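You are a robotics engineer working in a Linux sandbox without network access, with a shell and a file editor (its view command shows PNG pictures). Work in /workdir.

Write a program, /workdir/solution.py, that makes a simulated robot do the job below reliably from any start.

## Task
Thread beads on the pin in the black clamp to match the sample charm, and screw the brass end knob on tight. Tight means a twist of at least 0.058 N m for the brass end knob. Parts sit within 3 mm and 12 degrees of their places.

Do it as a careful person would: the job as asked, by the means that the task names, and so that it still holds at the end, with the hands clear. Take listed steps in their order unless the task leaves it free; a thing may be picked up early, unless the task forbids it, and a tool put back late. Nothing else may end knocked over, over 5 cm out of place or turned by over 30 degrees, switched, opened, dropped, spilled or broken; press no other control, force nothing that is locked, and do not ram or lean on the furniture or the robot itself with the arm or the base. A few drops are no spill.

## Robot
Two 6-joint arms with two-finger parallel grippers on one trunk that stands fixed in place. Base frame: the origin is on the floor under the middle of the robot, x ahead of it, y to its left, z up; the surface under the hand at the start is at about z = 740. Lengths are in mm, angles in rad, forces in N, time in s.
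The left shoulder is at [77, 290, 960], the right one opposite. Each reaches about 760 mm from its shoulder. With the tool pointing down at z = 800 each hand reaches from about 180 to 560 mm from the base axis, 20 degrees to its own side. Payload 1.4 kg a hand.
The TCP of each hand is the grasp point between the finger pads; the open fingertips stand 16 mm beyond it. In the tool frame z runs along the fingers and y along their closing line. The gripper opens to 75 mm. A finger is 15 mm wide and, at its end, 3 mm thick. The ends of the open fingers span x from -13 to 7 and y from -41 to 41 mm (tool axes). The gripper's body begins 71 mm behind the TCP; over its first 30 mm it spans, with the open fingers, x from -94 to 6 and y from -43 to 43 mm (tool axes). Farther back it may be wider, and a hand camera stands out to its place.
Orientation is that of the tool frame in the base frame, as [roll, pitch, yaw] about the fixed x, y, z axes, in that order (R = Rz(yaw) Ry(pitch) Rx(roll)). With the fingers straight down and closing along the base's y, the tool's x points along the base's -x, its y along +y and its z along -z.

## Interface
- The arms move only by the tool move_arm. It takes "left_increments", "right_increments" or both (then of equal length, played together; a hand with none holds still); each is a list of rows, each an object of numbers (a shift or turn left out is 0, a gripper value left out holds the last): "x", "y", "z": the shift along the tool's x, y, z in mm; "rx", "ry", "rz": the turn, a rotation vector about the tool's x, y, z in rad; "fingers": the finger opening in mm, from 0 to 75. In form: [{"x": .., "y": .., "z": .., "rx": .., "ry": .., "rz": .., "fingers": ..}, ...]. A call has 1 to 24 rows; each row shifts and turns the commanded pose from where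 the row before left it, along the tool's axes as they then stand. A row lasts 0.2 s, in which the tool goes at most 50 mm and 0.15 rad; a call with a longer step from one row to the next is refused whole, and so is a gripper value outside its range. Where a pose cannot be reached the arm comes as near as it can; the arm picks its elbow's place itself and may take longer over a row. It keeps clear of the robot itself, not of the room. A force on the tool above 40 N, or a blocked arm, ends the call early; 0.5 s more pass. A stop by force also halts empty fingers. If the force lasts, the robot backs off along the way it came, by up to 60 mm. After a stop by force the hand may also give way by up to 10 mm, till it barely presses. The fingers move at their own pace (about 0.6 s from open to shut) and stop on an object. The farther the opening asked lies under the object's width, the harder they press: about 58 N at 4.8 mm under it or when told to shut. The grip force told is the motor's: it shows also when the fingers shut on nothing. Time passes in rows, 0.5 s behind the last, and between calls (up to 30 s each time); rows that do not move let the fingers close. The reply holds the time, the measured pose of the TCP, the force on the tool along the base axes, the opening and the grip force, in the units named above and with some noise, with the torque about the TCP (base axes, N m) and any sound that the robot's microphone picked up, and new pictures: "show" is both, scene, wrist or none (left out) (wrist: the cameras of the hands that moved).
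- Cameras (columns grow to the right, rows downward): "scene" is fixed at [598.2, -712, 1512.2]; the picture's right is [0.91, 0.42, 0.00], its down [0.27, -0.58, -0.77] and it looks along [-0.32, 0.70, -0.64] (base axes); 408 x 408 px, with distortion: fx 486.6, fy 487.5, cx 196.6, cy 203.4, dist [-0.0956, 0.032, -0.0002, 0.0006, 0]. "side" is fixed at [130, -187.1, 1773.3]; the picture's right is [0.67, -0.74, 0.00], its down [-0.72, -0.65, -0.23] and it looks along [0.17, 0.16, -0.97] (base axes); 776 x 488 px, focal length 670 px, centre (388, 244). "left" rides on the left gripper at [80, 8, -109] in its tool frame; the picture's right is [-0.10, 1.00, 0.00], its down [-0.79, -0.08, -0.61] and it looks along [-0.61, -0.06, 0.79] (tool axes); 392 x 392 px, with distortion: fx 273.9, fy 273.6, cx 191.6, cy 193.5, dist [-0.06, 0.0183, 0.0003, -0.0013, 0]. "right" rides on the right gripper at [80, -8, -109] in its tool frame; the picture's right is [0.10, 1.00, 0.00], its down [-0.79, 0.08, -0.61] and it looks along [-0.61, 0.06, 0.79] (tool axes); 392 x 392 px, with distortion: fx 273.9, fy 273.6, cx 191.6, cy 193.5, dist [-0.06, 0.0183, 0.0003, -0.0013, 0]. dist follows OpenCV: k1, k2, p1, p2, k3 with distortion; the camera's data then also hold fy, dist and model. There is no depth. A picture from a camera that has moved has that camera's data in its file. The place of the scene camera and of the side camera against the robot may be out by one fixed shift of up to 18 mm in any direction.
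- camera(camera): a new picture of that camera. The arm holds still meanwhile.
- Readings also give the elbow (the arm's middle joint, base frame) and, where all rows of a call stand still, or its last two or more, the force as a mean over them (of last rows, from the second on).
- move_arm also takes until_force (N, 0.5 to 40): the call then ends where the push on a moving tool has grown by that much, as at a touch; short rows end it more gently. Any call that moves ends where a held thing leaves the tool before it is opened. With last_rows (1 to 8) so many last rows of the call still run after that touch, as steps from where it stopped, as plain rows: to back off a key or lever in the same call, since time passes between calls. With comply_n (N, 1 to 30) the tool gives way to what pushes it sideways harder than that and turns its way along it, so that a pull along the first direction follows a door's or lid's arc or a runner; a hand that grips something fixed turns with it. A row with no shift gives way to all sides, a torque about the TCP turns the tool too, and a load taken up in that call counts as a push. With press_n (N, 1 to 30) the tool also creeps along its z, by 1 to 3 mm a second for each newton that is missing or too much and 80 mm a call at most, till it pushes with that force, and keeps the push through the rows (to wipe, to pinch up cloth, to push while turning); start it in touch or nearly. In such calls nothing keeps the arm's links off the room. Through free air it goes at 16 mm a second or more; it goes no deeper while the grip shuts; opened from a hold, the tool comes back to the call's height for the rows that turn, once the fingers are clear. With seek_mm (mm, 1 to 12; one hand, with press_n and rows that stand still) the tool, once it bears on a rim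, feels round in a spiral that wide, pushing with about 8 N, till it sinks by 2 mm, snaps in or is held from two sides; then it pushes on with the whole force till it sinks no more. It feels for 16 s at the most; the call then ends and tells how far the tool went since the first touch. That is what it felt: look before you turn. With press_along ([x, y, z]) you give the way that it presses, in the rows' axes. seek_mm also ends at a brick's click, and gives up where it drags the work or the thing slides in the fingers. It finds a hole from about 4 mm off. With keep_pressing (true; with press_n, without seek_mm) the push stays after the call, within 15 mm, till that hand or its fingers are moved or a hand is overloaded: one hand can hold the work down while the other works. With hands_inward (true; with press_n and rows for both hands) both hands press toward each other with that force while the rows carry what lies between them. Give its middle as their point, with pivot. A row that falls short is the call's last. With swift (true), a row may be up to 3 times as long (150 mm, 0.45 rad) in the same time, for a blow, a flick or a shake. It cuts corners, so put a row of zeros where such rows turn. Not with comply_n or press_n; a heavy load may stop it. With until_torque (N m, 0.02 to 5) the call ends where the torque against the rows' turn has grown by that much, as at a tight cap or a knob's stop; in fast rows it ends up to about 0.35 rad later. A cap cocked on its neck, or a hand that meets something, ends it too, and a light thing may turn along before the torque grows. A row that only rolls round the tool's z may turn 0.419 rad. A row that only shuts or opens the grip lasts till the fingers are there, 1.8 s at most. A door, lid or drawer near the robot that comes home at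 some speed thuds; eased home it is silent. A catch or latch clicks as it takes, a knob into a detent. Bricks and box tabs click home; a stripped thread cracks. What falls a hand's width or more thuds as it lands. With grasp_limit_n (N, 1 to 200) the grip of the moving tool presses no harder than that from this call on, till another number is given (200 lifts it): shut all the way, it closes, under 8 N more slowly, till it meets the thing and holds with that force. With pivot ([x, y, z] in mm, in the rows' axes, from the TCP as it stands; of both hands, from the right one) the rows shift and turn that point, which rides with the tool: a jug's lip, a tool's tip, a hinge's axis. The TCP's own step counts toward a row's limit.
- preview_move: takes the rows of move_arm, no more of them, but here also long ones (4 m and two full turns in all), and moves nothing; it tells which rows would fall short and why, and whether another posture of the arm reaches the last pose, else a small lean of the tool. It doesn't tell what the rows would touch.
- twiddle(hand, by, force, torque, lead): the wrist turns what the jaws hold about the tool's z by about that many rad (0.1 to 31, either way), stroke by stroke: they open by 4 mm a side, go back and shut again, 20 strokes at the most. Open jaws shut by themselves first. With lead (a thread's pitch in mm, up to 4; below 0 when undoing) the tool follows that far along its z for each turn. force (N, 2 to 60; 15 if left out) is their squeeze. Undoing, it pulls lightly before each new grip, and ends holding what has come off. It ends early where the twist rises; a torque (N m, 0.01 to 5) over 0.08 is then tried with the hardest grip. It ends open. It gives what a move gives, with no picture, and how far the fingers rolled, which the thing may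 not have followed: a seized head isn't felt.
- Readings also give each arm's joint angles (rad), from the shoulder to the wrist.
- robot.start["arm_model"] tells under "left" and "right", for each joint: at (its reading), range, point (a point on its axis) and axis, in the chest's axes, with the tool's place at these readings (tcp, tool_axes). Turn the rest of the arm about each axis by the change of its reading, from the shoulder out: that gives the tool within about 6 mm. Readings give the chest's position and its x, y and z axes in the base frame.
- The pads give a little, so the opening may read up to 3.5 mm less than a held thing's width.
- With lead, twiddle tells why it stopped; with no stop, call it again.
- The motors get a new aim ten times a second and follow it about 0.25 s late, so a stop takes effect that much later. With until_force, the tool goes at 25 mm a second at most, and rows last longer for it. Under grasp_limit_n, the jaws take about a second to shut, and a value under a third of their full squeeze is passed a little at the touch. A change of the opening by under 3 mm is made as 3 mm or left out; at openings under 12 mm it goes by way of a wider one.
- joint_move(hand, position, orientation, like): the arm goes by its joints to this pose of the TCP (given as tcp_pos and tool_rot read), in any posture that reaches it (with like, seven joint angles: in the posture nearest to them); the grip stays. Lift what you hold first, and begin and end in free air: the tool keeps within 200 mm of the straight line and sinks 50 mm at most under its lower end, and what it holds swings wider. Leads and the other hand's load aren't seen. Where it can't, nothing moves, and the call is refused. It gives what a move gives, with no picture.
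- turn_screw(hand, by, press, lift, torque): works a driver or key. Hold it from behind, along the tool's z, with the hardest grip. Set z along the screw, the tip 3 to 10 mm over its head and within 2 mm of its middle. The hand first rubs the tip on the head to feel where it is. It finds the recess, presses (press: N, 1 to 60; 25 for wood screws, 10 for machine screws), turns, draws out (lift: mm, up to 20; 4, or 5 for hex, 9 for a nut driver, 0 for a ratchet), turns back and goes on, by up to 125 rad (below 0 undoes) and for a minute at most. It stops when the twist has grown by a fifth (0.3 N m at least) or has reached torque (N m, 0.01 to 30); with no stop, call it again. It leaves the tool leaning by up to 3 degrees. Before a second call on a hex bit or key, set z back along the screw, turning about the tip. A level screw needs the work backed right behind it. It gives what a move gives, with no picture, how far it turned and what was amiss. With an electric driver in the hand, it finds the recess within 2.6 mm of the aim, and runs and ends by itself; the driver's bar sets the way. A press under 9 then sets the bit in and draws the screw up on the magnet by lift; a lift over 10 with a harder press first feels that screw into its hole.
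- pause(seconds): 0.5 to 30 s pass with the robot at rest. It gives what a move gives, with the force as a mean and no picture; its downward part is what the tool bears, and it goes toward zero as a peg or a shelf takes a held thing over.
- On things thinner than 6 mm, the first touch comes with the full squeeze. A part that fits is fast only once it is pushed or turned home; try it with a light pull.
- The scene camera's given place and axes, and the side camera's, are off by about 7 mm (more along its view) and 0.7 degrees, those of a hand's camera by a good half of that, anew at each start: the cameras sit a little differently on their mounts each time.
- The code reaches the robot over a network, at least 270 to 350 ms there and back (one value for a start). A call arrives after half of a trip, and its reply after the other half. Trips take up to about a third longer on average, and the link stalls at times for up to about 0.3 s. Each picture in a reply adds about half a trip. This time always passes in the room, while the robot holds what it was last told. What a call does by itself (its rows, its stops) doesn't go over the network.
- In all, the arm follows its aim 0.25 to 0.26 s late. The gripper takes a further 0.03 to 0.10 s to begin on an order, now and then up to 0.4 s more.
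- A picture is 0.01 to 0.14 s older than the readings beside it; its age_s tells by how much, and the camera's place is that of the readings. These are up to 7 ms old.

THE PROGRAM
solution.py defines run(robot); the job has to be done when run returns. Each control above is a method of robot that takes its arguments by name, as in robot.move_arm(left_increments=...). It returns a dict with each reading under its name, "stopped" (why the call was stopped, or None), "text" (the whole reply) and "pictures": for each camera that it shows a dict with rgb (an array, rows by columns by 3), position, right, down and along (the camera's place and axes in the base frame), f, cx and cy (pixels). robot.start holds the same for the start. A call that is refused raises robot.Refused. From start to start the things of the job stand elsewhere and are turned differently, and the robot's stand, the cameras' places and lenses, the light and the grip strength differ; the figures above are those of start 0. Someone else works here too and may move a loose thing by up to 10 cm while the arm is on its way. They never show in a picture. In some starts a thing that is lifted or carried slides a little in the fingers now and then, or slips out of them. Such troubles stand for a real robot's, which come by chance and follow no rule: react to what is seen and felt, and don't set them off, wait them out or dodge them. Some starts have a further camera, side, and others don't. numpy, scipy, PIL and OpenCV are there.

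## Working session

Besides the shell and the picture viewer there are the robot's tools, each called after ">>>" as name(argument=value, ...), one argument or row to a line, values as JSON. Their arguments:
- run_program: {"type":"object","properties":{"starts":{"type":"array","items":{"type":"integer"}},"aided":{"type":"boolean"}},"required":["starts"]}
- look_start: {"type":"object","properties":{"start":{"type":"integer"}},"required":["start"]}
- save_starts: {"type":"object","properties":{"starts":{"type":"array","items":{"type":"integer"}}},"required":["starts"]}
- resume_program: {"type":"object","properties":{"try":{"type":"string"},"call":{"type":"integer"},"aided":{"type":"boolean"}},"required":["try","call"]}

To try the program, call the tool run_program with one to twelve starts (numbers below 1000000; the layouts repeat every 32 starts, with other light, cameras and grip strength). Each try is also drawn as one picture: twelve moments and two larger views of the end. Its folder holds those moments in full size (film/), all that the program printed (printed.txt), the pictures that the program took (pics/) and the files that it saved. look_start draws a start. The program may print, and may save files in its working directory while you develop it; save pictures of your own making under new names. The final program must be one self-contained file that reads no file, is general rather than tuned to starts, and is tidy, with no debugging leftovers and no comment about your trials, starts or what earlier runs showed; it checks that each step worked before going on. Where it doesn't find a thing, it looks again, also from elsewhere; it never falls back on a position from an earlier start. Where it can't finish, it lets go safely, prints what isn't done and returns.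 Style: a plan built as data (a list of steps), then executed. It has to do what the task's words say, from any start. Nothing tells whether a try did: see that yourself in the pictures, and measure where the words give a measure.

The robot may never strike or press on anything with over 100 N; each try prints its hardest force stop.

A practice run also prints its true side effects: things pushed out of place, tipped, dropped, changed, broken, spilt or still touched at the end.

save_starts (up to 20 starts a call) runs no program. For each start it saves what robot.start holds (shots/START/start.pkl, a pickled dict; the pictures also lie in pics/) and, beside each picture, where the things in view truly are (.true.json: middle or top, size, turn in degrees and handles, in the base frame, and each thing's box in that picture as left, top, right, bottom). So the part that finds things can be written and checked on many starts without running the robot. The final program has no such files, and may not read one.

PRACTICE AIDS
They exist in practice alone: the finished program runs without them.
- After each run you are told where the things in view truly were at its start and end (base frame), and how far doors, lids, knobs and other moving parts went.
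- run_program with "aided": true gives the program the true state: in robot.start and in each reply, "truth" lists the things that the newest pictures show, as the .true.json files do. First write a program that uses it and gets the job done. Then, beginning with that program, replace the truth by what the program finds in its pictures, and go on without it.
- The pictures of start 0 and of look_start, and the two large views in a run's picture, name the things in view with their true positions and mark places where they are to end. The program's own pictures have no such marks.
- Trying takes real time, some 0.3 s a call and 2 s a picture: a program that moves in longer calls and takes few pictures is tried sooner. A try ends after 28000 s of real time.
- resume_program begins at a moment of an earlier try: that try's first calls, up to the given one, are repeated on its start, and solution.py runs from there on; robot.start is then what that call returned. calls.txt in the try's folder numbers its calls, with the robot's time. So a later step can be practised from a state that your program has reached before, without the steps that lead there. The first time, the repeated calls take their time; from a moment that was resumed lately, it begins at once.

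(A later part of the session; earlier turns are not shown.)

```bash
cd /workdir && mkdir -p dev && cat > dev/summ.py <<'E'
import pickle, json, glob, sys
import numpy as np
for s in range(32):
    d=pickle.load(open(f'shots/{s}/start.pkl','rb'))
    cams=[k for k in d if k in('scene','side','left','right')]
    th={}
    for f in glob.glob(f'shots/{s}/pics/*.true.json'):
        for t in json.load(open(f))['things']:
            th[(t['name'],tuple(t['centre']))]=t
    print('==',s,cams, 'pictures' in d, d['left_tcp_pos'],d['right_tcp_pos'], d['chest position'], 'scene',d['scene']['position'] if 'scene' in d else d['pictures']['scene']['position'])
    for k,t in sorted(th.items()):
        if any(w in k[0] for w in('bead','charm','knob','clamp')):
            print('   ',k[0],t['centre'],t['size'],t['yaw'],t['tilt'],t['foot_top_z'],[x for x in t if x not in('name','centre','size','yaw','tilt','foot_top_z','box')])
E
python3 dev/summ.py | head -230
```

```text
== 0 [] True [303.8, 135.4, 1002.4] [270.4, -453.0, 998.9] [-0.0, -0.0, 960.1] scene [ 598.2 -712.  1512.2]
    blue cube bead [305.0, 41.0, 748.0] [16.0, 16.0, 16.0] -146.0 0 [740.0, 756.0] []
    brass end knob [435.0, 24.0, 748.0] [17.0, 17.0, 17.0] -98.0 0 [740.0, 757.0] []
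    charm pin [365.0, 20.0, 826.0] [18.0, 12.0, 148.0] -90.0 0 [752.0, 900.0] []
    cream cube bead [498.0, -46.0, 748.0] [16.0, 16.0, 16.0] 33.0 0 [740.0, 756.0] []
    cream round bead [180.0, -127.0, 749.0] [22.0, 22.0, 19.0] 121.0 0 [740.0, 759.0] []
    pale bead board [335.0, 185.0, 747.0] [104.0, 152.0, 15.0] -90.0 0 [740.0, 755.0] []
    red cube bead [287.0, 161.0, 756.0] [16.0, 16.0, 16.0] -90.0 0 [748.0, 764.0] []
    red round bead [217.0, 83.0, 749.0] [22.0, 22.0, 19.0] -153.0 0 [740.0, 759.0] []
    sample charm [496.0, 92.0, 825.0] [60.0, 50.0, 171.0] -57.0 0 [740.0, 911.0] []
    teal barrel bead [538.0, -77.0, 751.0] [15.0, 15.0, 22.0] -58.0 0 [740.0, 762.0] []
    teal round bead [335.0, 161.0, 757.0] [22.0, 22.0, 19.0] -90.0 0 [748.0, 767.0] []
    yellow round bead [575.0, 92.0, 749.0] [22.0, 22.0, 19.0] 38.0 0 [740.0, 759.0] []
== 1 [] True [301.6, 135.9, 1002.5] [265.2, -71.4, 1002.5] [0.1, -0.1, 960.0] scene [ 165.  -652.6 1315.7]
    blue barrel bead [355.0, -35.0, 759.0] [15.0, 15.0, 22.0] -55.0 0 [748.0, 770.0] []
    blue cube bead [306.0, 70.0, 748.0] [16.0, 16.0, 16.0] 124.0 0 [740.0, 756.0] []
    brass end knob [393.0, 87.0, 748.0] [17.0, 17.0, 17.0] 31.0 0 [740.0, 757.0] []
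    charm pin [465.0, 70.0, 826.0] [18.0, 12.0, 148.0] -90.0 0 [752.0, 900.0] []
    cream cube bead [274.0, 206.0, 748.0] [16.0, 16.0, 16.0] 13.0 0 [740.0, 756.0] []
    cream round bead [506.0, -1.0, 749.0] [22.0, 22.0, 19.0] -57.0 0 [740.0, 759.0] []
    dark bead board [369.0, -54.0, 747.0] [104.0, 152.0, 15.0] -55.0 0 [740.0, 755.0] []
    pale bead board [435.0, 235.0, 747.0] [104.0, 152.0, 15.0] -90.0 0 [740.0, 755.0] []
    red cube bead [387.0, 211.0, 756.0] [16.0, 16.0, 16.0] -90.0 0 [748.0, 764.0] []
    red round bead [573.0, -132.0, 749.0] [22.0, 22.0, 19.0] 62.0 0 [740.0, 759.0] []
    sample charm [577.0, 163.0, 825.0] [60.0, 50.0, 171.0] -65.0 0 [740.0, 911.0] []
    teal barrel bead [392.0, 7.0, 759.0] [15.0, 15.0, 22.0] -178.0 0 [748.0, 770.0] []
    teal round bead [435.0, 211.0, 757.0] [22.0, 22.0, 19.0] -90.0 0 [748.0, 767.0] []
    yellow round bead [595.0, 96.0, 749.0] [22.0, 22.0, 19.0] 25.0 0 [740.0, 759.0] []
== 2 [] True [280.2, 181.7, 1001.2] [251.5, -98.8, 1028.2] [-0.0, -0.1, 959.9] scene [-131.   607.4 1348.5]
    blue barrel bead [385.0, -21.0, 759.0] [15.0, 15.0, 22.0] -90.0 0 [748.0, 770.0] []
    blue cube bead [536.0, 78.0, 748.0] [16.0, 16.0, 16.0] -109.0 0 [740.0, 756.0] []
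    brass end knob [595.0, 87.0, 748.0] [17.0, 17.0, 17.0] -36.0 0 [740.0, 757.0] []
    charm pin [415.0, 120.0, 826.0] [18.0, 12.0, 148.0] -90.0 0 [752.0, 900.0] []
    cream cube bead [499.0, 298.0, 748.0] [16.0, 16.0, 16.0] 127.0 0 [740.0, 756.0] []
    cream round bead [403.0, -145.0, 749.0] [22.0, 22.0, 19.0] 40.0 0 [740.0, 759.0] []
    dark bead board [385.0, -45.0, 747.0] [104.0, 152.0, 15.0] -90.0 0 [740.0, 755.0] []
    pale bead board [385.0, 285.0, 747.0] [104.0, 152.0, 15.0] -90.0 0 [740.0, 755.0] []
    red cube bead [337.0, 261.0, 756.0] [16.0, 16.0, 16.0] -90.0 0 [748.0, 764.0] []
    red round bead [493.0, 34.0, 749.0] [22.0, 22.0, 19.0] 100.0 0 [740.0, 759.0] []
    sample charm [513.0, 215.0, 825.0] [60.0, 50.0, 171.0] -91.0 0 [740.0, 911.0] []
    teal barrel bead [228.0, -73.0, 751.0] [15.0, 15.0, 22.0] 10.0 0 [740.0, 762.0] []
    teal round bead [385.0, 261.0, 757.0] [22.0, 22.0, 19.0] -90.0 0 [748.0, 767.0] []
    yellow round bead [526.0, 127.0, 749.0] [22.0, 22.0, 19.0] 47.0 0 [740.0, 759.0] []
== 3 [] True [305.6, 300.5, 997.5] [302.3, -252.4, 1001.9] [0.1, 0.1, 960.1] scene [-112.1  194.2 1593.6]
    blue barrel bead [435.0, -171.0, 759.0] [15.0, 15.0, 22.0] -90.0 0 [748.0, 770.0] []
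    blue cube bead [343.0, 40.0, 748.0] [16.0, 16.0, 16.0] -146.0 0 [740.0, 756.0] []
    brass end knob [583.0, -273.0, 748.0] [17.0, 17.0, 17.0] 19.0 0 [740.0, 757.0] []
    charm pin [465.0, -30.0, 826.0] [18.0, 12.0, 148.0] -90.0 0 [752.0, 900.0] []
    cream cube bead [419.0, 44.0, 748.0] [16.0, 16.0, 16.0] 28.0 0 [740.0, 756.0] []
    cream round bead [532.0, -92.0, 749.0] [22.0, 22.0, 19.0] -48.0 0 [740.0, 759.0] []
    dark bead board [435.0, -195.0, 747.0] [104.0, 152.0, 15.0] -90.0 0 [740.0, 755.0] []
    pale bead board [435.0, 135.0, 747.0] [104.0, 152.0, 15.0] -90.0 0 [740.0, 755.0] []
    red cube bead [387.0, 111.0, 756.0] [16.0, 16.0, 16.0] -90.0 0 [748.0, 764.0] []
    red round bead [327.0, -259.0, 749.0] [22.0, 22.0, 19.0] -148.0 0 [740.0, 759.0] []
    sample charm [630.0, -62.0, 825.0] [60.0, 50.0, 171.0] -59.0 0 [740.0, 911.0] []
    teal barrel bead [430.0, -285.0, 751.0] [15.0, 15.0, 22.0] -140.0 0 [740.0, 762.0] []
    teal round bead [435.0, 111.0, 757.0] [22.0, 22.0, 19.0] -90.0 0 [748.0, 767.0] []
    yellow round bead [339.0, -72.0, 749.0] [22.0, 22.0, 19.0] -178.0 0 [740.0, 759.0] []
== 4 [] True [294.9, 407.8, 999.7] [332.3, -290.4, 1002.0] [-0.1, -0.1, 959.9] scene [-166.8  303.3 1528.7]
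    blue barrel bead [485.0, -171.0, 759.0] [15.0, 15.0, 22.0] -90.0 0 [748.0, 770.0] []
    blue cube bead [486.0, 52.0, 748.0] [16.0, 16.0, 16.0] 66.0 0 [740.0, 756.0] []
    brass end knob [619.0, -158.0, 748.0] [17.0, 17.0, 17.0] 61.0 0 [740.0, 757.0] []
    charm pin [515.0, -30.0, 826.0] [18.0, 12.0, 148.0] -90.0 0 [752.0, 900.0] []
    cream cube bead [650.0, 115.0, 748.0] [16.0, 16.0, 16.0] 25.0 0 [740.0, 756.0] []
    cream round bead [476.0, -108.0, 749.0] [22.0, 22.0, 19.0] 175.0 0 [740.0, 759.0] []
    dark bead board [485.0, -195.0, 747.0] [104.0, 152.0, 15.0] -90.0 0 [740.0, 755.0] []
    pale bead board [419.0, 162.0, 747.0] [104.0, 152.0, 15.0] -110.0 0 [740.0, 755.0] []
    red cube bead [365.0, 156.0, 756.0] [16.0, 16.0, 16.0] -110.0 0 [748.0, 764.0] []
    red round bead [484.0, -304.0, 749.0] [22.0, 22.0, 19.0] 140.0 0 [740.0, 759.0] []
    teal barrel bead [333.0, -186.0, 751.0] [15.0, 15.0, 22.0] 152.0 0 [740.0, 762.0] []
    teal round bead [411.0, 140.0, 757.0] [22.0, 22.0, 19.0] -110.0 0 [748.0, 767.0] []
    yellow round bead [448.0, 189.0, 757.0] [22.0, 22.0, 19.0] -129.0 0 [748.0, 767.0] []
== 5 [] True [263.9, 73.7, 1003.7] [283.7, -173.2, 1001.6] [0.0, -0.0, 960.0] scene [ 530.3 -729.4 1507.2]
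    blue barrel bead [498.0, -168.0, 759.0] [15.0, 15.0, 22.0] -86.0 0 [748.0, 770.0] []
    blue cube bead [443.0, -43.0, 748.0] [16.0, 16.0, 16.0] -141.0 0 [740.0, 756.0] []
    brass end knob [429.0, -98.0, 748.0] [17.0, 17.0, 17.0] 10.0 97 [735.0, 761.0] []
    charm pin [515.0, -30.0, 826.0] [18.0, 12.0, 148.0] -90.0 0 [752.0, 900.0] []
    cream cube bead [358.0, 232.0, 748.0] [16.0, 16.0, 16.0] 158.0 0 [740.0, 756.0] []
    cream round bead [694.0, -245.0, 749.0] [22.0, 22.0, 19.0] 148.0 0 [740.0, 759.0] []
    dark bead board [500.0, -192.0, 747.0] [104.0, 152.0, 15.0] -86.0 0 [740.0, 755.0] []
    pale bead board [485.0, 135.0, 747.0] [104.0, 152.0, 15.0] -90.0 0 [740.0, 755.0] []
    red cube bead [437.0, 111.0, 756.0] [16.0, 16.0, 16.0] -90.0 0 [748.0, 764.0] []
    red round bead [426.0, -288.0, 749.0] [22.0, 22.0, 19.0] 34.0 0 [740.0, 759.0] []
    teal barrel bead [330.0, 69.0, 751.0] [15.0, 15.0, 22.0] -116.0 0 [740.0, 762.0] []
    teal round bead [485.0, 111.0, 757.0] [22.0, 22.0, 19.0] -90.0 0 [748.0, 767.0] []
    yellow round bead [656.0, 197.0, 749.0] [22.0, 22.0, 19.0] 40.0 0 [740.0, 759.0] []
== 6 [] True [313.4, 241.0, 1001.9] [268.5, -50.1, 1004.4] [-0.2, -0.0, 960.0] scene [ 334.3 -499.7 1373.8]
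    blue barrel bead [385.0, -71.0, 759.0] [15.0, 15.0, 22.0] -90.0 0 [748.0, 770.0] []
    blue cube bead [347.0, 139.0, 748.0] [16.0, 16.0, 16.0] -51.0 0 [740.0, 756.0] []
    brass end knob [260.0, 78.0, 748.0] [17.0, 17.0, 17.0] 162.0 0 [740.0, 757.0] []
    charm pin [415.0, 70.0, 826.0] [18.0, 12.0, 148.0] -90.0 0 [752.0, 900.0] []
    cream cube bead [288.0, 335.0, 748.0] [16.0, 16.0, 16.0] -49.0 0 [740.0, 756.0] []
    cream round bead [232.0, -107.0, 749.0] [22.0, 22.0, 19.0] 35.0 0 [740.0, 759.0] []
    dark bead board [385.0, -95.0, 747.0] [104.0, 152.0, 15.0] -90.0 0 [740.0, 755.0] []
    pale bead board [385.0, 235.0, 747.0] [104.0, 152.0, 15.0] -90.0 0 [740.0, 755.0] []
    red cube bead [337.0, 211.0, 756.0] [16.0, 16.0, 16.0] -90.0 0 [748.0, 764.0] []
    red round bead [390.0, 13.0, 749.0] [22.0, 22.0, 19.0] 36.0 0 [740.0, 759.0] []
    sample charm [517.0, 43.0, 825.0] [60.0, 50.0, 171.0] -59.0 0 [740.0, 911.0] []
    teal barrel bead [281.0, -6.0, 751.0] [15.0, 15.0, 22.0] 126.0 0 [740.0, 762.0] []
    teal round bead [385.0, 211.0, 757.0] [22.0, 22.0, 19.0] -90.0 0 [748.0, 767.0] []
    yellow round bead [263.0, 154.0, 749.0] [22.0, 22.0, 19.0] -47.0 0 [740.0, 759.0] []
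== 7 [] True [230.8, 142.9, 1032.5] [256.1, -94.6, 1002.1] [-0.2, 0.1, 959.9] scene [ 128.4  774.1 1411.1]
    blue barrel bead [385.0, -21.0, 759.0] [15.0, 15.0, 22.0] -90.0 0 [748.0, 770.0] []
    blue cube bead [290.0, 59.0, 748.0] [16.0, 16.0, 16.0] -87.0 0 [740.0, 756.0] []
    brass end knob [525.0, 134.0, 748.0] [17.0, 17.0, 17.0] 129.0 0 [740.0, 757.0] []
    charm pin [415.0, 120.0, 826.0] [18.0, 12.0, 148.0] -90.0 0 [752.0, 900.0] []
    cream cube bead [461.0, 349.0, 748.0] [16.0, 16.0, 16.0] -102.0 0 [740.0, 756.0] []
    cream round bead [369.0, 187.0, 749.0] [22.0, 22.0, 19.0] -23.0 0 [740.0, 759.0] []
    dark bead board [385.0, -45.0, 747.0] [104.0, 152.0, 15.0] -90.0 0 [740.0, 755.0] []
    pale bead board [385.0, 285.0, 747.0] [104.0, 152.0, 15.0] -90.0 0 [740.0, 755.0] []
    red cube bead [337.0, 261.0, 756.0] [16.0, 16.0, 16.0] -90.0 0 [748.0, 764.0] []
    red round bead [486.0, 74.0, 749.0] [22.0, 22.0, 19.0] -57.0 0 [740.0, 759.0] []
    sample charm [562.0, 218.0, 825.0] [60.0, 50.0, 171.0] -87.0 0 [740.0, 911.0] []
    teal barrel bead [575.0, -61.0, 751.0] [15.0, 15.0, 22.0] 142.0 0 [740.0, 762.0] []
    teal round bead [385.0, 261.0, 757.0] [22.0, 22.0, 19.0] -90.0 0 [748.0, 767.0] []
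    yellow round bead [421.0, 51.0, 749.0] [22.0, 22.0, 19.0] 49.0 0 [740.0, 759.0] []
== 8 [] True [267.1, 67.2, 1003.0] [281.4, -178.6, 1001.3] [-0.2, -0.0, 960.0] scene [ 169.3  611.9 1337.7]
    blue barrel bead [435.0, -171.0, 759.0] [15.0, 15.0, 22.0] -90.0 0 [748.0, 770.0] []
    blue cube bead [351.0, 51.0, 748.0] [16.0, 16.0, 16.0] -141.0 0 [740.0, 756.0] []
    brass end knob [282.0, -122.0, 748.0] [17.0, 17.0, 17.0] -28.0 0 [740.0, 757.0] []
    charm pin [465.0, -30.0, 826.0] [18.0, 12.0, 148.0] -90.0 0 [752.0, 900.0] []
    cream cube bead [524.0, -59.0, 748.0] [16.0, 16.0, 16.0] -44.0 0 [740.0, 756.0] []
    cream round bead [624.0, -149.0, 749.0] [22.0, 22.0, 19.0] 66.0 0 [740.0, 759.0] []
    dark bead board [435.0, -195.0, 747.0] [104.0, 152.0, 15.0] -90.0 0 [740.0, 755.0] []
    pale bead board [435.0, 135.0, 747.0] [104.0, 152.0, 15.0] -90.0 0 [740.0, 755.0] []
    red cube bead [387.0, 111.0, 756.0] [16.0, 16.0, 16.0] -90.0 0 [748.0, 764.0] []
    red round bead [327.0, -240.0, 749.0] [22.0, 22.0, 19.0] 175.0 0 [740.0, 759.0] []
    sample charm [598.0, -32.0, 825.0] [60.0, 50.0, 171.0] -113.0 0 [740.0, 911.0] []
    teal barrel bead [573.0, -145.0, 751.0] [15.0, 15.0, 22.0] 104.0 0 [740.0, 762.0] []
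    teal round bead [435.0, 111.0, 757.0] [22.0, 22.0, 19.0] -90.0 0 [748.0, 767.0] []
    yellow round bead [533.0, 22.0, 749.0] [22.0, 22.0, 19.0] -7.0 0 [740.0, 759.0] []
== 9 [] True [253.4, 94.1, 1002.9] [288.3, -165.2, 1001.9] [-0.0, 0.1, 960.0] scene [  45.9    1.8 1673.9]
    blue barrel bead [385.0, -171.0, 759.0] [15.0, 15.0, 22.0] -90.0 0 [748.0, 770.0] []
    blue cube bead [493.0, -61.0, 748.0] [16.0, 16.0, 16.0] -75.0 0 [740.0, 756.0] []
    brass end knob [602.0, -119.0, 748.0] [17.0, 17.0, 17.0] -150.0 0 [740.0, 757.0] []
    charm pin [415.0, -30.0, 826.0] [18.0, 12.0, 148.0] -90.0 0 [752.0, 900.0] []
    cream cube bead [288.0, 201.0, 748.0] [16.0, 16.0, 16.0] -133.0 0 [740.0, 756.0] []
    cream round bead [261.0, 32.0, 749.0] [22.0, 22.0, 19.0] 13.0 0 [740.0, 759.0] []
    dark bead board [385.0, -195.0, 747.0] [104.0, 152.0, 15.0] -90.0 0 [740.0, 755.0] []
    pale bead board [385.0, 135.0, 747.0] [104.0, 152.0, 15.0] -90.0 0 [740.0, 755.0] []
    red cube bead [337.0, 111.0, 756.0] [16.0, 16.0, 16.0] -90.0 0 [748.0, 764.0] []
    red round bead [476.0, -11.0, 749.0] [22.0, 22.0, 19.0] -117.0 0 [740.0, 759.0] []
    sample charm [553.0, -8.0, 825.0] [60.0, 50.0, 171.0] -71.0 0 [740.0, 911.0] []
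    teal barrel bead [301.0, 32.0, 751.0] [15.0, 15.0, 22.0] -53.0 0 [740.0, 762.0] []
    teal round bead [385.0, 111.0, 757.0] [22.0, 22.0, 19.0] -90.0 0 [748.0, 767.0] []
    yellow round bead [267.0, -40.0, 749.0] [22.0, 22.0, 19.0] -143.0 0 [740.0, 759.0] []
== 10 [] True [288.4, 420.9, 999.8] [292.3, -157.0, 1025.2] [0.0, 0.1, 960.0] scene [ 710.   644.6 1484.1]
    blue barrel bead [379.0, -144.0, 759.0] [15.0, 15.0, 22.0] -102.0 0 [748.0, 770.0] []
    blue cube bead [401.0, 55.0, 748.0] [16.0, 16.0, 16.0] 6.0 0 [740.0, 756.0] []
    brass end knob [529.0, -100.0, 748.0] [17.0, 17.0, 17.0] -153.0 0 [740.0, 757.0] []
    charm pin [465.0, 20.0, 826.0] [18.0, 12.0, 148.0] -90.0 0 [752.0, 900.0] []
    cream cube bead [577.0, 276.0, 748.0] [16.0, 16.0, 16.0] 108.0 0 [740.0, 756.0] []
    cream round bead [335.0, -59.0, 749.0] [22.0, 22.0, 19.0] -50.0 0 [740.0, 759.0] []
    dark bead board [375.0, -168.0, 747.0] [104.0, 152.0, 15.0] -102.0 0 [740.0, 755.0] []
    pale bead board [435.0, 185.0, 747.0] [104.0, 152.0, 15.0] -90.0 0 [740.0, 755.0] []
    red cube bead [387.0, 161.0, 756.0] [16.0, 16.0, 16.0] -90.0 0 [748.0, 764.0] []
    red round bead [533.0, -207.0, 749.0] [22.0, 22.0, 19.0] -143.0 0 [740.0, 759.0] []
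    sample charm [589.0, -30.0, 825.0] [60.0, 50.0, 171.0] -115.0 0 [740.0, 911.0] []
    teal barrel bead [359.0, -194.0, 759.0] [15.0, 15.0, 22.0] -170.0 0 [748.0, 770.0] []
    teal round bead [435.0, 161.0, 757.0] [22.0, 22.0, 19.0] -90.0 0 [748.0, 767.0] []
    yellow round bead [278.0, 212.0, 749.0] [22.0, 22.0, 19.0] 19.0 0 [740.0, 759.0] []
== 11 [] True [262.0, 80.8, 1002.5] [296.0, -148.7, 1002.3] [0.1, -0.2, 959.9] scene [ 158.5  522.7 1490.3]
    blue barrel bead [385.0, -71.0, 759.0] [15.0, 15.0, 22.0] -90.0 0 [748.0, 770.0] []
    blue cube bead [251.0, -11.0, 748.0] [16.0, 16.0, 16.0] -160.0 0 [740.0, 756.0] []
    brass end knob [485.0, 100.0, 748.0] [17.0, 17.0, 17.0] -81.0 0 [740.0, 757.0] []
    charm pin [415.0, 70.0, 826.0] [18.0, 12.0, 148.0] -90.0 0 [752.0, 900.0] []
    cream cube bead [298.0, 73.0, 748.0] [16.0, 16.0, 16.0] 129.0 0 [740.0, 756.0] []
    cream round bead [573.0, -81.0, 749.0] [22.0, 22.0, 19.0] 34.0 0 [740.0, 759.0] []
    dark bead board [385.0, -95.0, 747.0] [104.0, 152.0, 15.0] -90.0 0 [740.0, 755.0] []
    pale bead board [385.0, 235.0, 747.0] [104.0, 152.0, 15.0] -90.0 0 [740.0, 755.0] []
    red cube bead [337.0, 211.0, 756.0] [16.0, 16.0, 16.0] -90.0 0 [748.0, 764.0] []
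    red round bead [496.0, -185.0, 749.0] [22.0, 22.0, 19.0] -18.0 0 [740.0, 759.0] []
    sample charm [573.0, 138.0, 825.0] [60.0, 50.0, 171.0] -88.0 0 [740.0, 911.0] []
    teal barrel bead [441.0, -8.0, 751.0] [15.0, 15.0, 22.0] 83.0 0 [740.0, 762.0] []
    teal round bead [385.0, 211.0, 757.0] [22.0, 22.0, 19.0] -90.0 0 [748.0, 767.0] []
    yellow round bead [384.0, 18.0, 750.0] [22.0, 22.0, 19.0] -49.0 106 [733.0, 766.0] []
== 12 [] True [254.6, 93.5, 1003.4] [309.6, -126.2, 1002.2] [0.2, -0.1, 959.9] scene [ 219.   734.7 1328.5]
    blue barrel bead [435.0, -121.0, 759.0] [15.0, 15.0, 22.0] -90.0 0 [748.0, 770.0] []
    blue cube bead [302.0, 136.0, 748.0] [16.0, 16.0, 16.0] 115.0 0 [740.0, 756.0] []
    brass end knob [541.0, 13.0, 748.0] [17.0, 17.0, 17.0] 46.0 0 [740.0, 757.0] []
    charm pin [465.0, 20.0, 826.0] [18.0, 12.0, 148.0] -90.0 0 [752.0, 900.0] []
    cream cube bead [386.0, -45.0, 748.0] [16.0, 16.0, 16.0] -166.0 0 [740.0, 756.0] []
    cream round bead [526.0, -50.0, 749.0] [22.0, 22.0, 19.0] 142.0 0 [740.0, 759.0] []
    dark bead board [435.0, -145.0, 747.0] [104.0, 152.0, 15.0] -90.0 0 [740.0, 755.0] []
    pale bead board [435.0, 185.0, 747.0] [104.0, 152.0, 15.0] -90.0 0 [740.0, 755.0] []
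    red cube bead [387.0, 161.0, 756.0] [16.0, 16.0, 16.0] -90.0 0 [748.0, 764.0] []
    red round bead [288.0, -114.0, 749.0] [22.0, 22.0, 19.0] 58.0 0 [740.0, 759.0] []
    sample charm [582.0, 147.0, 825.0] [60.0, 50.0, 171.0] -106.0 0 [740.0, 911.0] []
    teal barrel bead [552.0, -188.0, 751.0] [15.0, 15.0, 22.0] 173.0 0 [740.0, 762.0] []
    teal round bead [435.0, 161.0, 757.0] [22.0, 22.0, 19.0] -90.0 0 [748.0, 767.0] []
    yellow round bead [317.0, 232.0, 749.0] [22.0, 22.0, 19.0] 130.0 0 [740.0, 759.0] []
== 13 [] True [308.2, 123.1, 1002.8] [259.4, -467.2, 1024.2] [-0.1, -0.1, 960.2] scene [ 139.   657.1 1443.6]
    blue barrel bead [359.0, -42.0, 759.0] [15.0, 15.0, 22.0] -73.0 0 [748.0, 770.0] []
    blue cube bead [327.0, 168.0, 748.0] [16.0, 16.0, 16.0] -100.0 0 [740.0, 756.0] []
    brass end knob [446.0, -81.0, 756.0] [17.0, 17.0, 17.0] 66.0 0 [748.0, 765.0] []
    charm pin [465.0, 70.0, 826.0] [18.0, 12.0, 148.0] -90.0 0 [752.0, 900.0] []
    cream cube bead [485.0, 328.0, 748.0] [16.0, 16.0, 16.0] -111.0 0 [740.0, 756.0] []
    cream round bead [512.0, -95.0, 749.0] [22.0, 22.0, 19.0] 97.0 0 [740.0, 759.0] []
    dark bead board [366.0, -65.0, 747.0] [104.0, 152.0, 15.0] -73.0 0 [740.0, 755.0] []
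    pale bead board [435.0, 235.0, 747.0] [104.0, 152.0, 15.0] -90.0 0 [740.0, 755.0] []
    red cube bead [387.0, 211.0, 756.0] [16.0, 16.0, 16.0] -90.0 0 [748.0, 764.0] []
    red round bead [324.0, -179.0, 749.0] [22.0, 22.0, 19.0] 46.0 0 [740.0, 759.0] []
    sample charm [564.0, 113.0, 825.0] [60.0, 50.0, 171.0] -96.0 0 [740.0, 911.0] []
    teal barrel bead [562.0, -28.0, 751.0] [15.0, 15.0, 22.0] 175.0 0 [740.0, 762.0] []
    teal round bead [435.0, 211.0, 757.0] [22.0, 22.0, 19.0] -90.0 0 [748.0, 767.0] []
    yellow round bead [371.0, 44.0, 749.0] [22.0, 22.0, 19.0] -136.0 0 [740.0, 759.0] []
== 14 [] True [252.6, 97.4, 1002.2] [300.8, -145.9, 1003.4] [0.0, 0.1, 960.0] scene [-171.  -393.3 1353.5]
    blue barrel bead [296.0, 34.0, 759.0] [15.0, 15.0, 22.0] -80.0 0 [748.0, 770.0] []
    blue cube bead [364.0, 122.0, 748.0] [16.0, 16.0, 16.0] -124.0 0 [740.0, 756.0] []
    brass end knob [245.0, -12.0, 756.0] [17.0, 17.0, 17.0] -16.0 0 [748.0, 765.0] []
    charm pin [415.0, 70.0, 826.0] [18.0, 12.0, 148.0] -90.0 0 [752.0, 900.0] []
    cream cube bead [329.0, 239.0, 756.0] [16.0, 16.0, 16.0] -69.0 0 [748.0, 764.0] []
    cream round bead [293.0, 3.0, 757.0] [22.0, 22.0, 19.0] 109.0 0 [748.0, 767.0] []
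    dark bead board [300.0, 11.0, 747.0] [104.0, 152.0, 15.0] -80.0 0 [740.0, 755.0] []
    pale bead board [394.0, 223.0, 747.0] [104.0, 152.0, 15.0] -88.0 0 [740.0, 755.0] []
    red cube bead [347.0, 198.0, 756.0] [16.0, 16.0, 16.0] -88.0 0 [748.0, 764.0] []
    red round bead [371.0, -28.0, 757.0] [22.0, 22.0, 19.0] -9.0 0 [748.0, 767.0] []
    sample charm [520.0, 218.0, 825.0] [60.0, 50.0, 171.0] -85.0 0 [740.0, 911.0] []
    teal barrel bead [284.0, -97.0, 751.0] [15.0, 15.0, 22.0] -9.0 0 [740.0, 762.0] []
    teal round bead [394.0, 199.0, 757.0] [22.0, 22.0, 19.0] -88.0 0 [748.0, 767.0] []
    yellow round bead [301.0, 323.0, 749.0] [22.0, 22.0, 19.0] 119.0 0 [740.0, 759.0] []
== 15 [] True [303.6, 250.5, 1001.7] [266.2, -46.9, 1003.2] [-0.0, -0.1, 960.0] scene [-292.1  213.9 1410.3]
    blue barrel bead [425.0, -17.0, 759.0] [15.0, 15.0, 22.0] -62.0 0 [748.0, 770.0] []
    blue cube bead [279.0, 134.0, 748.0] [16.0, 16.0, 16.0] -88.0 0 [740.0, 756.0] []
    brass end knob [450.0, 185.0, 748.0] [17.0, 17.0, 17.0] 64.0 0 [740.0, 757.0] []
    charm pin [415.0, 120.0, 826.0] [18.0, 12.0, 148.0] -90.0 0 [752.0, 900.0] []
    cream cube bead [580.0, 223.0, 748.0] [16.0, 16.0, 16.0] 82.0 0 [740.0, 756.0] []
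    cream round bead [282.0, -86.0, 749.0] [22.0, 22.0, 19.0] -136.0 0 [740.0, 759.0] []
    dark bead board [437.0, -39.0, 747.0] [104.0, 152.0, 15.0] -62.0 0 [740.0, 755.0] []
    pale bead board [385.0, 285.0, 747.0] [104.0, 152.0, 15.0] -90.0 0 [740.0, 755.0] []Traceback (most recent call last):
  File "/workdir/dev/summ.py", line 13, in <module>
    print('   ',k[0],t['centre'],t['size'],t['yaw'],t['tilt'],t['foot_top_z'],[x for x in t if x not in('name','centre','size','yaw','tilt','foot_top_z','box')])
    ~~~~~^^^^^^^^^^^^^^^^^^^^^^^^^^^^^^^^^^^^^^^^^^^^^^^^^^^^^^^^^^^^^^^^^^^^^^^^^^^^^^^^^^^^^^^^^^^^^^^^^^^^^^^^^^^^^^^^^^^^^^^^^^^^^^^^^^^^^^^^^^^^^^^^^^^^^^^^
BrokenPipeError: [Errno 32] Broken pipe
```

```bash
cd /workdir && python3 dev/summ.py > dev/summ.txt; grep -v '^==' dev/summ.txt | awk '{print $1,$2,$3}' | sed 's/\[.*//' | sort | uniq -c; grep -E "\] -?[0-9.]+ [1-9][0-9]* \[" dev/summ.txt; grep -E '^==|sample|pin' dev/summ.txt | cut -c1-130; ls shots/*/pics/000_side.png | wc -l
cat > dev/mont.py <<'E'
import pickle, sys, numpy as np, cv2
def load(s): return pickle.load(open(f'/workdir/shots/{s}/start.pkl','rb'))
if __name__=='__main__':
    cam=sys.argv[1]; ss=list(map(int,sys.argv[3:])); n=int(sys.argv[2])
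    ims=[]
    for s in ss:
        p=load(s)['pictures']
        if cam in p:
            im=p[cam]['rgb'].copy(); cv2.putText(im,str(s),(5,20),0,0.7,(255,0,0),2); ims.append(im)
    h=max(i.shape[0] for i in ims); w=max(i.shape[1] for i in ims)
    ims=[np.pad(i,((0,h-i.shape[0]),(0,w-i.shape[1]),(0,0))) for i in ims]
    while len(ims)%n: ims.append(ims[0]*0)
    M=np.vstack([np.hstack(ims[i:i+n]) for i in range(0,len(ims),n)])
    cv2.imwrite('/workdir/dev/m.png',M[...,::-1])
E
python3 dev/mont.py scene 4 0 1 2 3 4 5 6 7 8 9 10 11
```

```text
     30 blue barrel bead
     32 blue cube bead
     32 brass end knob
     30 charm pin 
     32 cream cube bead
     32 cream round bead
     30 dark bead board
     30 pale bead board
     31 red cube bead
     32 red round bead
     26 sample charm 
     32 teal barrel bead
     29 teal round bead
     32 yellow round bead
    brass end knob [429.0, -98.0, 748.0] [17.0, 17.0, 17.0] 10.0 97 [735.0, 761.0] []
    yellow round bead [384.0, 18.0, 750.0] [22.0, 22.0, 19.0] -49.0 106 [733.0, 766.0] []
    red round bead [356.0, 24.0, 750.0] [22.0, 22.0, 19.0] -34.0 106 [733.0, 766.0] []
    red round bead [626.0, -125.0, 750.0] [22.0, 22.0, 19.0] 24.0 74 [733.0, 766.0] []
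    brass end knob [491.0, -125.0, 749.0] [17.0, 17.0, 17.0] -21.0 135 [735.0, 762.0] []
    red round bead [303.0, -180.0, 750.0] [22.0, 22.0, 19.0] 72.0 43 [733.0, 766.0] []
    red round bead [430.0, 107.0, 750.0] [22.0, 22.0, 19.0] 140.0 41 [735.0, 766.0] []
    teal barrel bead [372.0, -103.0, 747.0] [15.0, 15.0, 22.0] -72.0 84 [736.0, 758.0] []
    brass end knob [602.0, -85.0, 748.0] [17.0, 17.0, 17.0] 110.0 93 [737.0, 759.0] []
    yellow round bead [397.0, 133.0, 750.0] [22.0, 22.0, 19.0] -115.0 74 [733.0, 766.0] []
== 0 [] True [303.8, 135.4, 1002.4] [270.4, -453.0, 998.9] [-0.0, -0.0, 960.1] scene [ 598.2 -712.  1512.2]
    charm pin [365.0, 20.0, 826.0] [18.0, 12.0, 148.0] -90.0 0 [752.0, 900.0] []
    sample charm [496.0, 92.0, 825.0] [60.0, 50.0, 171.0] -57.0 0 [740.0, 911.0] []
== 1 [] True [301.6, 135.9, 1002.5] [265.2, -71.4, 1002.5] [0.1, -0.1, 960.0] scene [ 165.  -652.6 1315.7]
    charm pin [465.0, 70.0, 826.0] [18.0, 12.0, 148.0] -90.0 0 [752.0, 900.0] []
    sample charm [577.0, 163.0, 825.0] [60.0, 50.0, 171.0] -65.0 0 [740.0, 911.0] []
== 2 [] True [280.2, 181.7, 1001.2] [251.5, -98.8, 1028.2] [-0.0, -0.1, 959.9] scene [-131.   607.4 1348.5]
    charm pin [415.0, 120.0, 826.0] [18.0, 12.0, 148.0] -90.0 0 [752.0, 900.0] []
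    sample charm [513.0, 215.0, 825.0] [60.0, 50.0, 171.0] -91.0 0 [740.0, 911.0] []
== 3 [] True [305.6, 300.5, 997.5] [302.3, -252.4, 1001.9] [0.1, 0.1, 960.1] scene [-112.1  194.2 1593.6]
    charm pin [465.0, -30.0, 826.0] [18.0, 12.0, 148.0] -90.0 0 [752.0, 900.0] []
    sample charm [630.0, -62.0, 825.0] [60.0, 50.0, 171.0] -59.0 0 [740.0, 911.0] []
== 4 [] True [294.9, 407.8, 999.7] [332.3, -290.4, 1002.0] [-0.1, -0.1, 959.9] scene [-166.8  303.3 1528.7]
    charm pin [515.0, -30.0, 826.0] [18.0, 12.0, 148.0] -90.0 0 [752.0, 900.0] []
== 5 [] True [263.9, 73.7, 1003.7] [283.7, -173.2, 1001.6] [0.0, -0.0, 960.0] scene [ 530.3 -729.4 1507.2]
    charm pin [515.0, -30.0, 826.0] [18.0, 12.0, 148.0] -90.0 0 [752.0, 900.0] []
== 6 [] True [313.4, 241.0, 1001.9] [268.5, -50.1, 1004.4] [-0.2, -0.0, 960.0] scene [ 334.3 -499.7 1373.8]
    charm pin [415.0, 70.0, 826.0] [18.0, 12.0, 148.0] -90.0 0 [752.0, 900.0] []
    sample charm [517.0, 43.0, 825.0] [60.0, 50.0, 171.0] -59.0 0 [740.0, 911.0] []
== 7 [] True [230.8, 142.9, 1032.5] [256.1, -94.6, 1002.1] [-0.2, 0.1, 959.9] scene [ 128.4  774.1 1411.1]
    charm pin [415.0, 120.0, 826.0] [18.0, 12.0, 148.0] -90.0 0 [752.0, 900.0] []
    sample charm [562.0, 218.0, 825.0] [60.0, 50.0, 171.0] -87.0 0 [740.0, 911.0] []
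== 8 [] True [267.1, 67.2, 1003.0] [281.4, -178.6, 1001.3] [-0.2, -0.0, 960.0] scene [ 169.3  611.9 1337.7]
    charm pin [465.0, -30.0, 826.0] [18.0, 12.0, 148.0] -90.0 0 [752.0, 900.0] []
    sample charm [598.0, -32.0, 825.0] [60.0, 50.0, 171.0] -113.0 0 [740.0, 911.0] []
== 9 [] True [253.4, 94.1, 1002.9] [288.3, -165.2, 1001.9] [-0.0, 0.1, 960.0] scene [  45.9    1.8 1673.9]
    charm pin [415.0, -30.0, 826.0] [18.0, 12.0, 148.0] -90.0 0 [752.0, 900.0] []
    sample charm [553.0, -8.0, 825.0] [60.0, 50.0, 171.0] -71.0 0 [740.0, 911.0] []
== 10 [] True [288.4, 420.9, 999.8] [292.3, -157.0, 1025.2] [0.0, 0.1, 960.0] scene [ 710.   644.6 1484.1]
    charm pin [465.0, 20.0, 826.0] [18.0, 12.0, 148.0] -90.0 0 [752.0, 900.0] []
    sample charm [589.0, -30.0, 825.0] [60.0, 50.0, 171.0] -115.0 0 [740.0, 911.0] []
== 11 [] True [262.0, 80.8, 1002.5] [296.0, -148.7, 1002.3] [0.1, -0.2, 959.9] scene [ 158.5  522.7 1490.3]
    charm pin [415.0, 70.0, 826.0] [18.0, 12.0, 148.0] -90.0 0 [752.0, 900.0] []
    sample charm [573.0, 138.0, 825.0] [60.0, 50.0, 171.0] -88.0 0 [740.0, 911.0] []
== 12 [] True [254.6, 93.5, 1003.4] [309.6, -126.2, 1002.2] [0.2, -0.1, 959.9] scene [ 219.   734.7 1328.5]
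    charm pin [465.0, 20.0, 826.0] [18.0, 12.0, 148.0] -90.0 0 [752.0, 900.0] []
    sample charm [582.0, 147.0, 825.0] [60.0, 50.0, 171.0] -106.0 0 [740.0, 911.0] []
== 13 [] True [308.2, 123.1, 1002.8] [259.4, -467.2, 1024.2] [-0.1, -0.1, 960.2] scene [ 139.   657.1 1443.6]
    charm pin [465.0, 70.0, 826.0] [18.0, 12.0, 148.0] -90.0 0 [752.0, 900.0] []
    sample charm [564.0, 113.0, 825.0] [60.0, 50.0, 171.0] -96.0 0 [740.0, 911.0] []
== 14 [] True [252.6, 97.4, 1002.2] [300.8, -145.9, 1003.4] [0.0, 0.1, 960.0] scene [-171.  -393.3 1353.5]
    charm pin [415.0, 70.0, 826.0] [18.0, 12.0, 148.0] -90.0 0 [752.0, 900.0] []
    sample charm [520.0, 218.0, 825.0] [60.0, 50.0, 171.0] -85.0 0 [740.0, 911.0] []
== 15 [] True [303.6, 250.5, 1001.7] [266.2, -46.9, 1003.2] [-0.0, -0.1, 960.0] scene [-292.1  213.9 1410.3]
    charm pin [415.0, 120.0, 826.0] [18.0, 12.0, 148.0] -90.0 0 [752.0, 900.0] []
    sample charm [522.0, 132.0, 825.0] [60.0, 50.0, 171.0] -55.0 0 [740.0, 911.0] []
== 16 [] True [292.4, 164.5, 1001.7] [306.0, -132.8, 1002.5] [-0.0, -0.0, 960.0] scene [ 854.6  340.6 1518.3]
    charm pin [515.0, 120.0, 826.0] [18.0, 12.0, 148.0] -90.0 0 [752.0, 900.0] []
    sample charm [627.0, 130.0, 825.0] [60.0, 50.0, 171.0] -76.0 0 [740.0, 911.0] []
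== 17 [] True [282.7, 429.8, 1000.2] [287.4, -166.5, 1024.7] [-0.0, 0.1, 960.0] scene [ 321.3 -690.  1417.3]
    charm pin [565.0, -30.0, 826.0] [18.0, 12.0, 148.0] -90.0 0 [752.0, 900.0] []
== 18 [] True [283.4, 426.1, 1002.3] [281.3, -177.2, 1029.3] [-0.2, -0.1, 960.1] scene [ 138.6 -701.7 1359.7]
    charm pin [515.0, -80.0, 826.0] [18.0, 12.0, 148.0] -90.0 0 [752.0, 900.0] []
== 19 [] True [282.2, 279.2, 1031.3] [396.9, -302.4, 882.6] [-0.1, -0.1, 959.8] scene [ 319.5 -490.9 1563.5]
== 20 [] True [258.3, 84.0, 1003.1] [297.1, -151.9, 1001.9] [-0.1, -0.0, 960.1] scene [ 479.5  142.9 1696.9]
    charm pin [415.0, 70.0, 826.0] [18.0, 12.0, 148.0] -90.0 0 [752.0, 900.0] []
    sample charm [530.0, 146.0, 825.0] [60.0, 50.0, 171.0] -95.0 0 [740.0, 911.0] []
== 21 [] True [266.2, 67.5, 1003.9] [328.8, -217.5, 1002.3] [0.0, -0.0, 959.9] scene [ 725.9  116.2 1572.9]
    charm pin [415.0, 20.0, 826.0] [18.0, 12.0, 148.0] -90.0 0 [752.0, 900.0] []
    sample charm [535.0, 60.0, 825.0] [60.0, 50.0, 171.0] -81.0 0 [740.0, 911.0] []
== 22 [] True [248.6, 478.5, 998.9] [275.3, -443.2, 1000.6] [-0.0, 0.1, 960.0] scene [ 648.8 -733.8 1297.5]
== 23 [] True [311.4, 290.7, 1001.6] [264.3, -64.5, 1001.7] [-0.1, -0.0, 959.9] scene [ 660.3 -328.  1463.2]
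    charm pin [465.0, 120.0, 826.0] [18.0, 12.0, 148.0] -90.0 0 [752.0, 900.0] []
    sample charm [616.0, 84.0, 825.0] [60.0, 50.0, 171.0] -72.0 0 [740.0, 911.0] []
== 24 [] True [291.0, 161.7, 1002.1] [298.5, -145.9, 1002.0] [0.1, 0.1, 959.9] scene [ 264.8  766.3 1314.5]
    charm pin [365.0, 20.0, 826.0] [18.0, 12.0, 148.0] -90.0 0 [752.0, 900.0] []
    sample charm [477.0, 172.0, 825.0] [60.0, 50.0, 171.0] -110.0 0 [740.0, 911.0] []
== 25 [] True [303.4, 135.2, 1002.4] [268.6, -56.2, 1002.0] [0.0, -0.0, 959.9] scene [ -36.7  659.9 1324.8]
    charm pin [415.0, 70.0, 826.0] [18.0, 12.0, 148.0] -90.0 0 [752.0, 900.0] []
    sample charm [539.0, 68.0, 825.0] [60.0, 50.0, 171.0] -93.0 0 [740.0, 911.0] []
== 26 [] True [295.5, 157.6, 1002.5] [300.2, -147.5, 1002.2] [0.1, -0.1, 959.9] scene [ 678.6  317.7 1584. ]
    charm pin [465.0, 70.0, 826.0] [18.0, 12.0, 148.0] -90.0 0 [752.0, 900.0] []
    sample charm [664.0, 88.0, 825.0] [60.0, 50.0, 171.0] -106.0 0 [740.0, 911.0] []
== 27 [] True [259.0, 90.8, 1002.4] [260.7, -87.0, 1023.9] [-0.2, -0.2, 960.1] scene [ 378.6 -577.9 1477.9]
    charm pin [415.0, -30.0, 826.0] [18.0, 12.0, 148.0] -90.0 0 [752.0, 900.0] []
    sample charm [579.0, 5.0, 825.0] [60.0, 50.0, 171.0] -85.0 0 [740.0, 911.0] []
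== 28 [] True [259.1, 91.0, 1001.8] [279.2, -183.6, 1001.7] [-0.0, -0.0, 960.1] scene [ 183.1  615.9 1381.1]
    charm pin [415.0, -30.0, 826.0] [18.0, 12.0, 148.0] -90.0 0 [752.0, 900.0] []
    sample charm [548.0, 21.0, 825.0] [60.0, 50.0, 171.0] -94.0 0 [740.0, 911.0] []
== 29 [] True [260.5, 80.0, 1003.1] [295.9, -149.7, 1002.2] [0.2, 0.1, 959.9] scene [ 330.1  697.6 1343.1]
    charm pin [415.0, -80.0, 826.0] [18.0, 12.0, 148.0] -90.0 0 [752.0, 900.0] []
    sample charm [573.0, -62.0, 825.0] [60.0, 50.0, 171.0] -110.0 0 [740.0, 911.0] []
== 30 [] True [260.3, 73.6, 1003.3] [286.3, -168.2, 1023.5] [-0.1, -0.2, 959.9] scene [ 158.3 -787.8 1365.2]
    charm pin [515.0, -80.0, 826.0] [18.0, 12.0, 148.0] -90.0 0 [752.0, 900.0] []
    sample charm [622.0, -47.0, 825.0] [60.0, 50.0, 171.0] -81.0 0 [740.0, 911.0] []
== 31 [] True [307.4, 247.7, 1002.8] [264.5, -55.9, 1002.8] [-0.0, -0.0, 960.2] scene [ 289.  -934.8 1605.6]
    charm pin [415.0, 70.0, 826.0] [18.0, 12.0, 148.0] -90.0 0 [752.0, 900.0] []
    sample charm [559.0, 73.0, 825.0] [60.0, 50.0, 171.0] -63.0 0 [740.0, 911.0] []
32
```

View /workdir/dev/m.png

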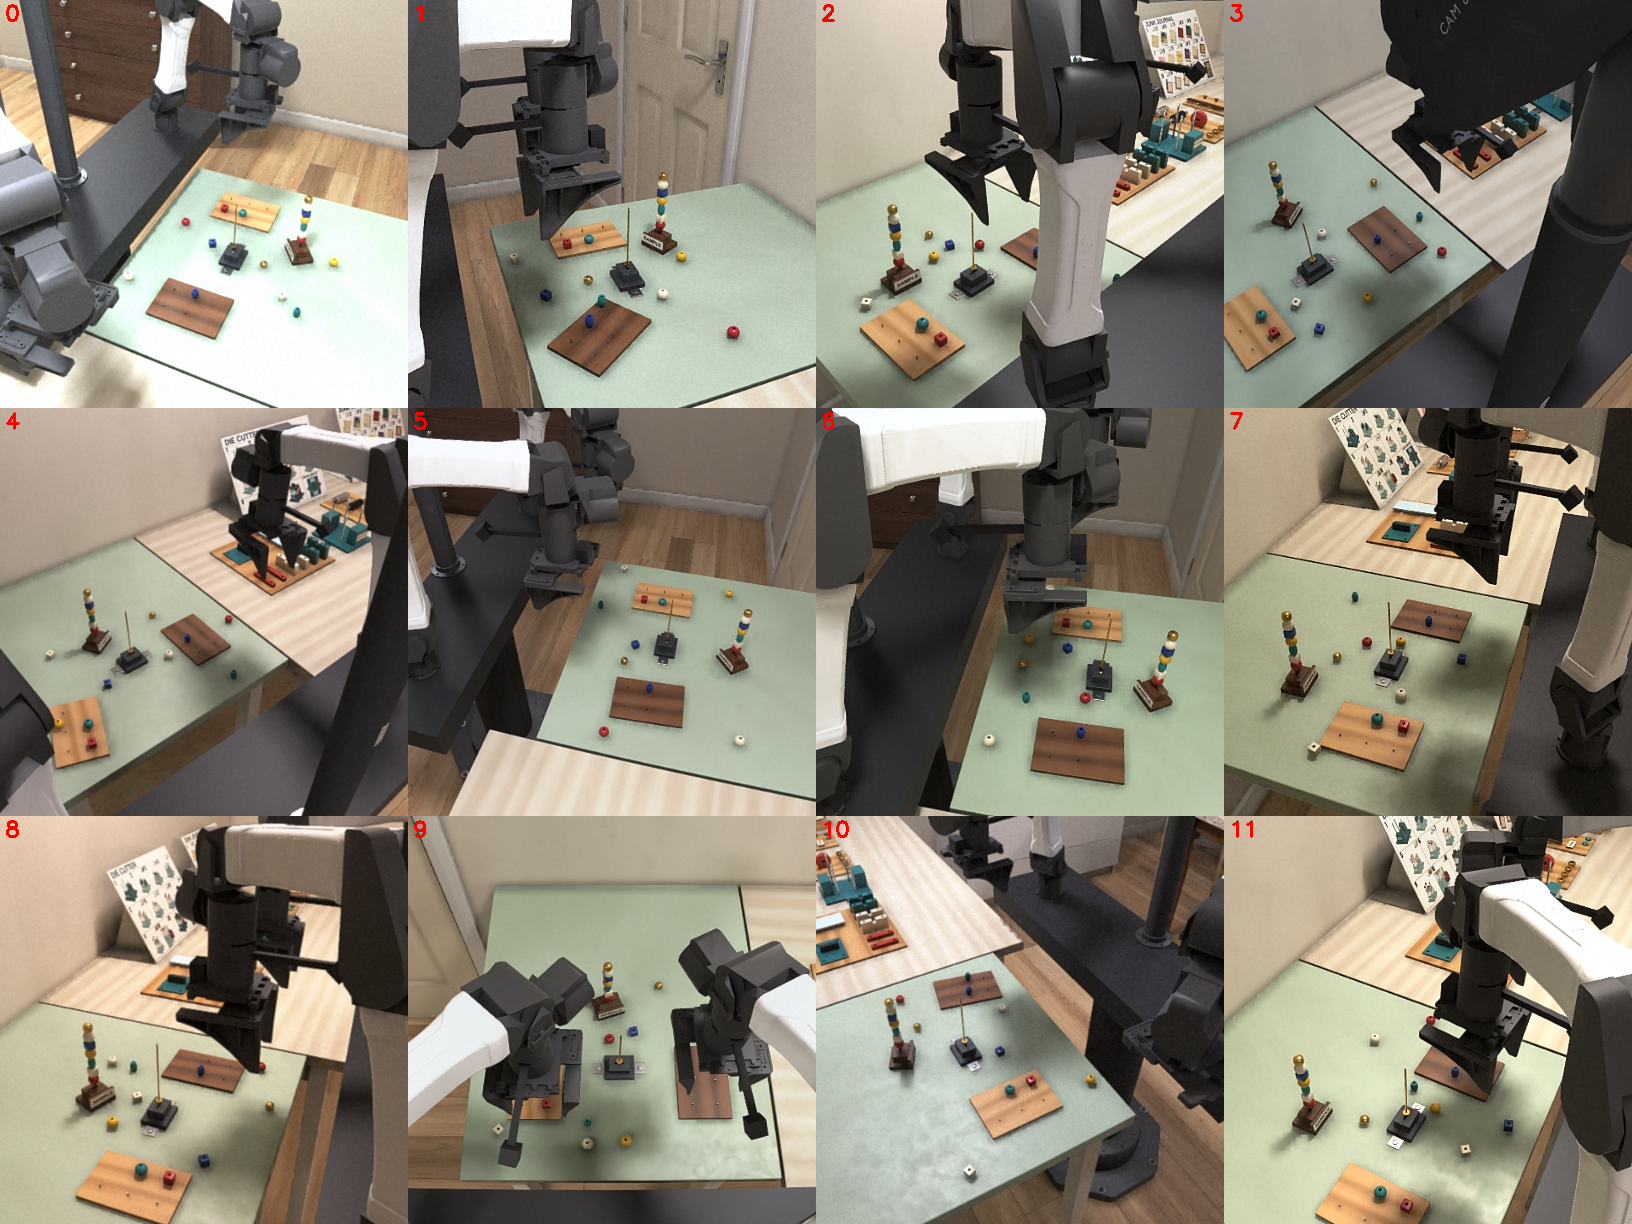

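```bash
cd /workdir && cat > dev/crops.py <<'E'
import pickle, sys, json, numpy as np, cv2
from mont import load
name=sys.argv[1]; cams=sys.argv[2].split(','); H=int(sys.argv[3]); n=int(sys.argv[4])
ims=[]
for s in range(32):
  for cam in cams:
    p=load(s)['pictures']
    if cam not in p: continue
    for t in json.load(open(f'/workdir/shots/{s}/pics/000_{cam}.true.json'))['things']:
        if t['name']==name and 'box' in t:
            l,tp,r,b=t['box']; cx,cy=(l+r)/2,(tp+b)/2; h=max(r-l,b-tp)/2+6
            im=p[cam]['rgb']
            if not(0<cx<im.shape[1] and 0<cy<im.shape[0]): continue
            k=H/(2*h)
            M=np.array([[k,0,H/2-k*cx],[0,k,H/2-k*cy]])
            c=cv2.warpAffine(im,M,(H,H),flags=cv2.INTER_CUBIC); cv2.putText(c,f'{s}{cam[:2]}',(2,14),0,0.5,(255,0,0),1); ims.append(c)
while len(ims)%n: ims.append(ims[0]*0)
M=np.vstack([np.hstack(ims[i:i+n]) for i in range(0,len(ims),n)])
cv2.imwrite('/workdir/dev/m.png',M[...,::-1])
E
cd dev && python3 crops.py "sample charm" scene 260 7; cp m.png m1.png; python3 mont.py left 4 0 1 2 3 4 5 6 7 8 9 10 11; cp m.png m2.png; python3 mont.py side 2 1 2 3 4 5 6; cp m.png m3.png
```

```text
(no output)
```

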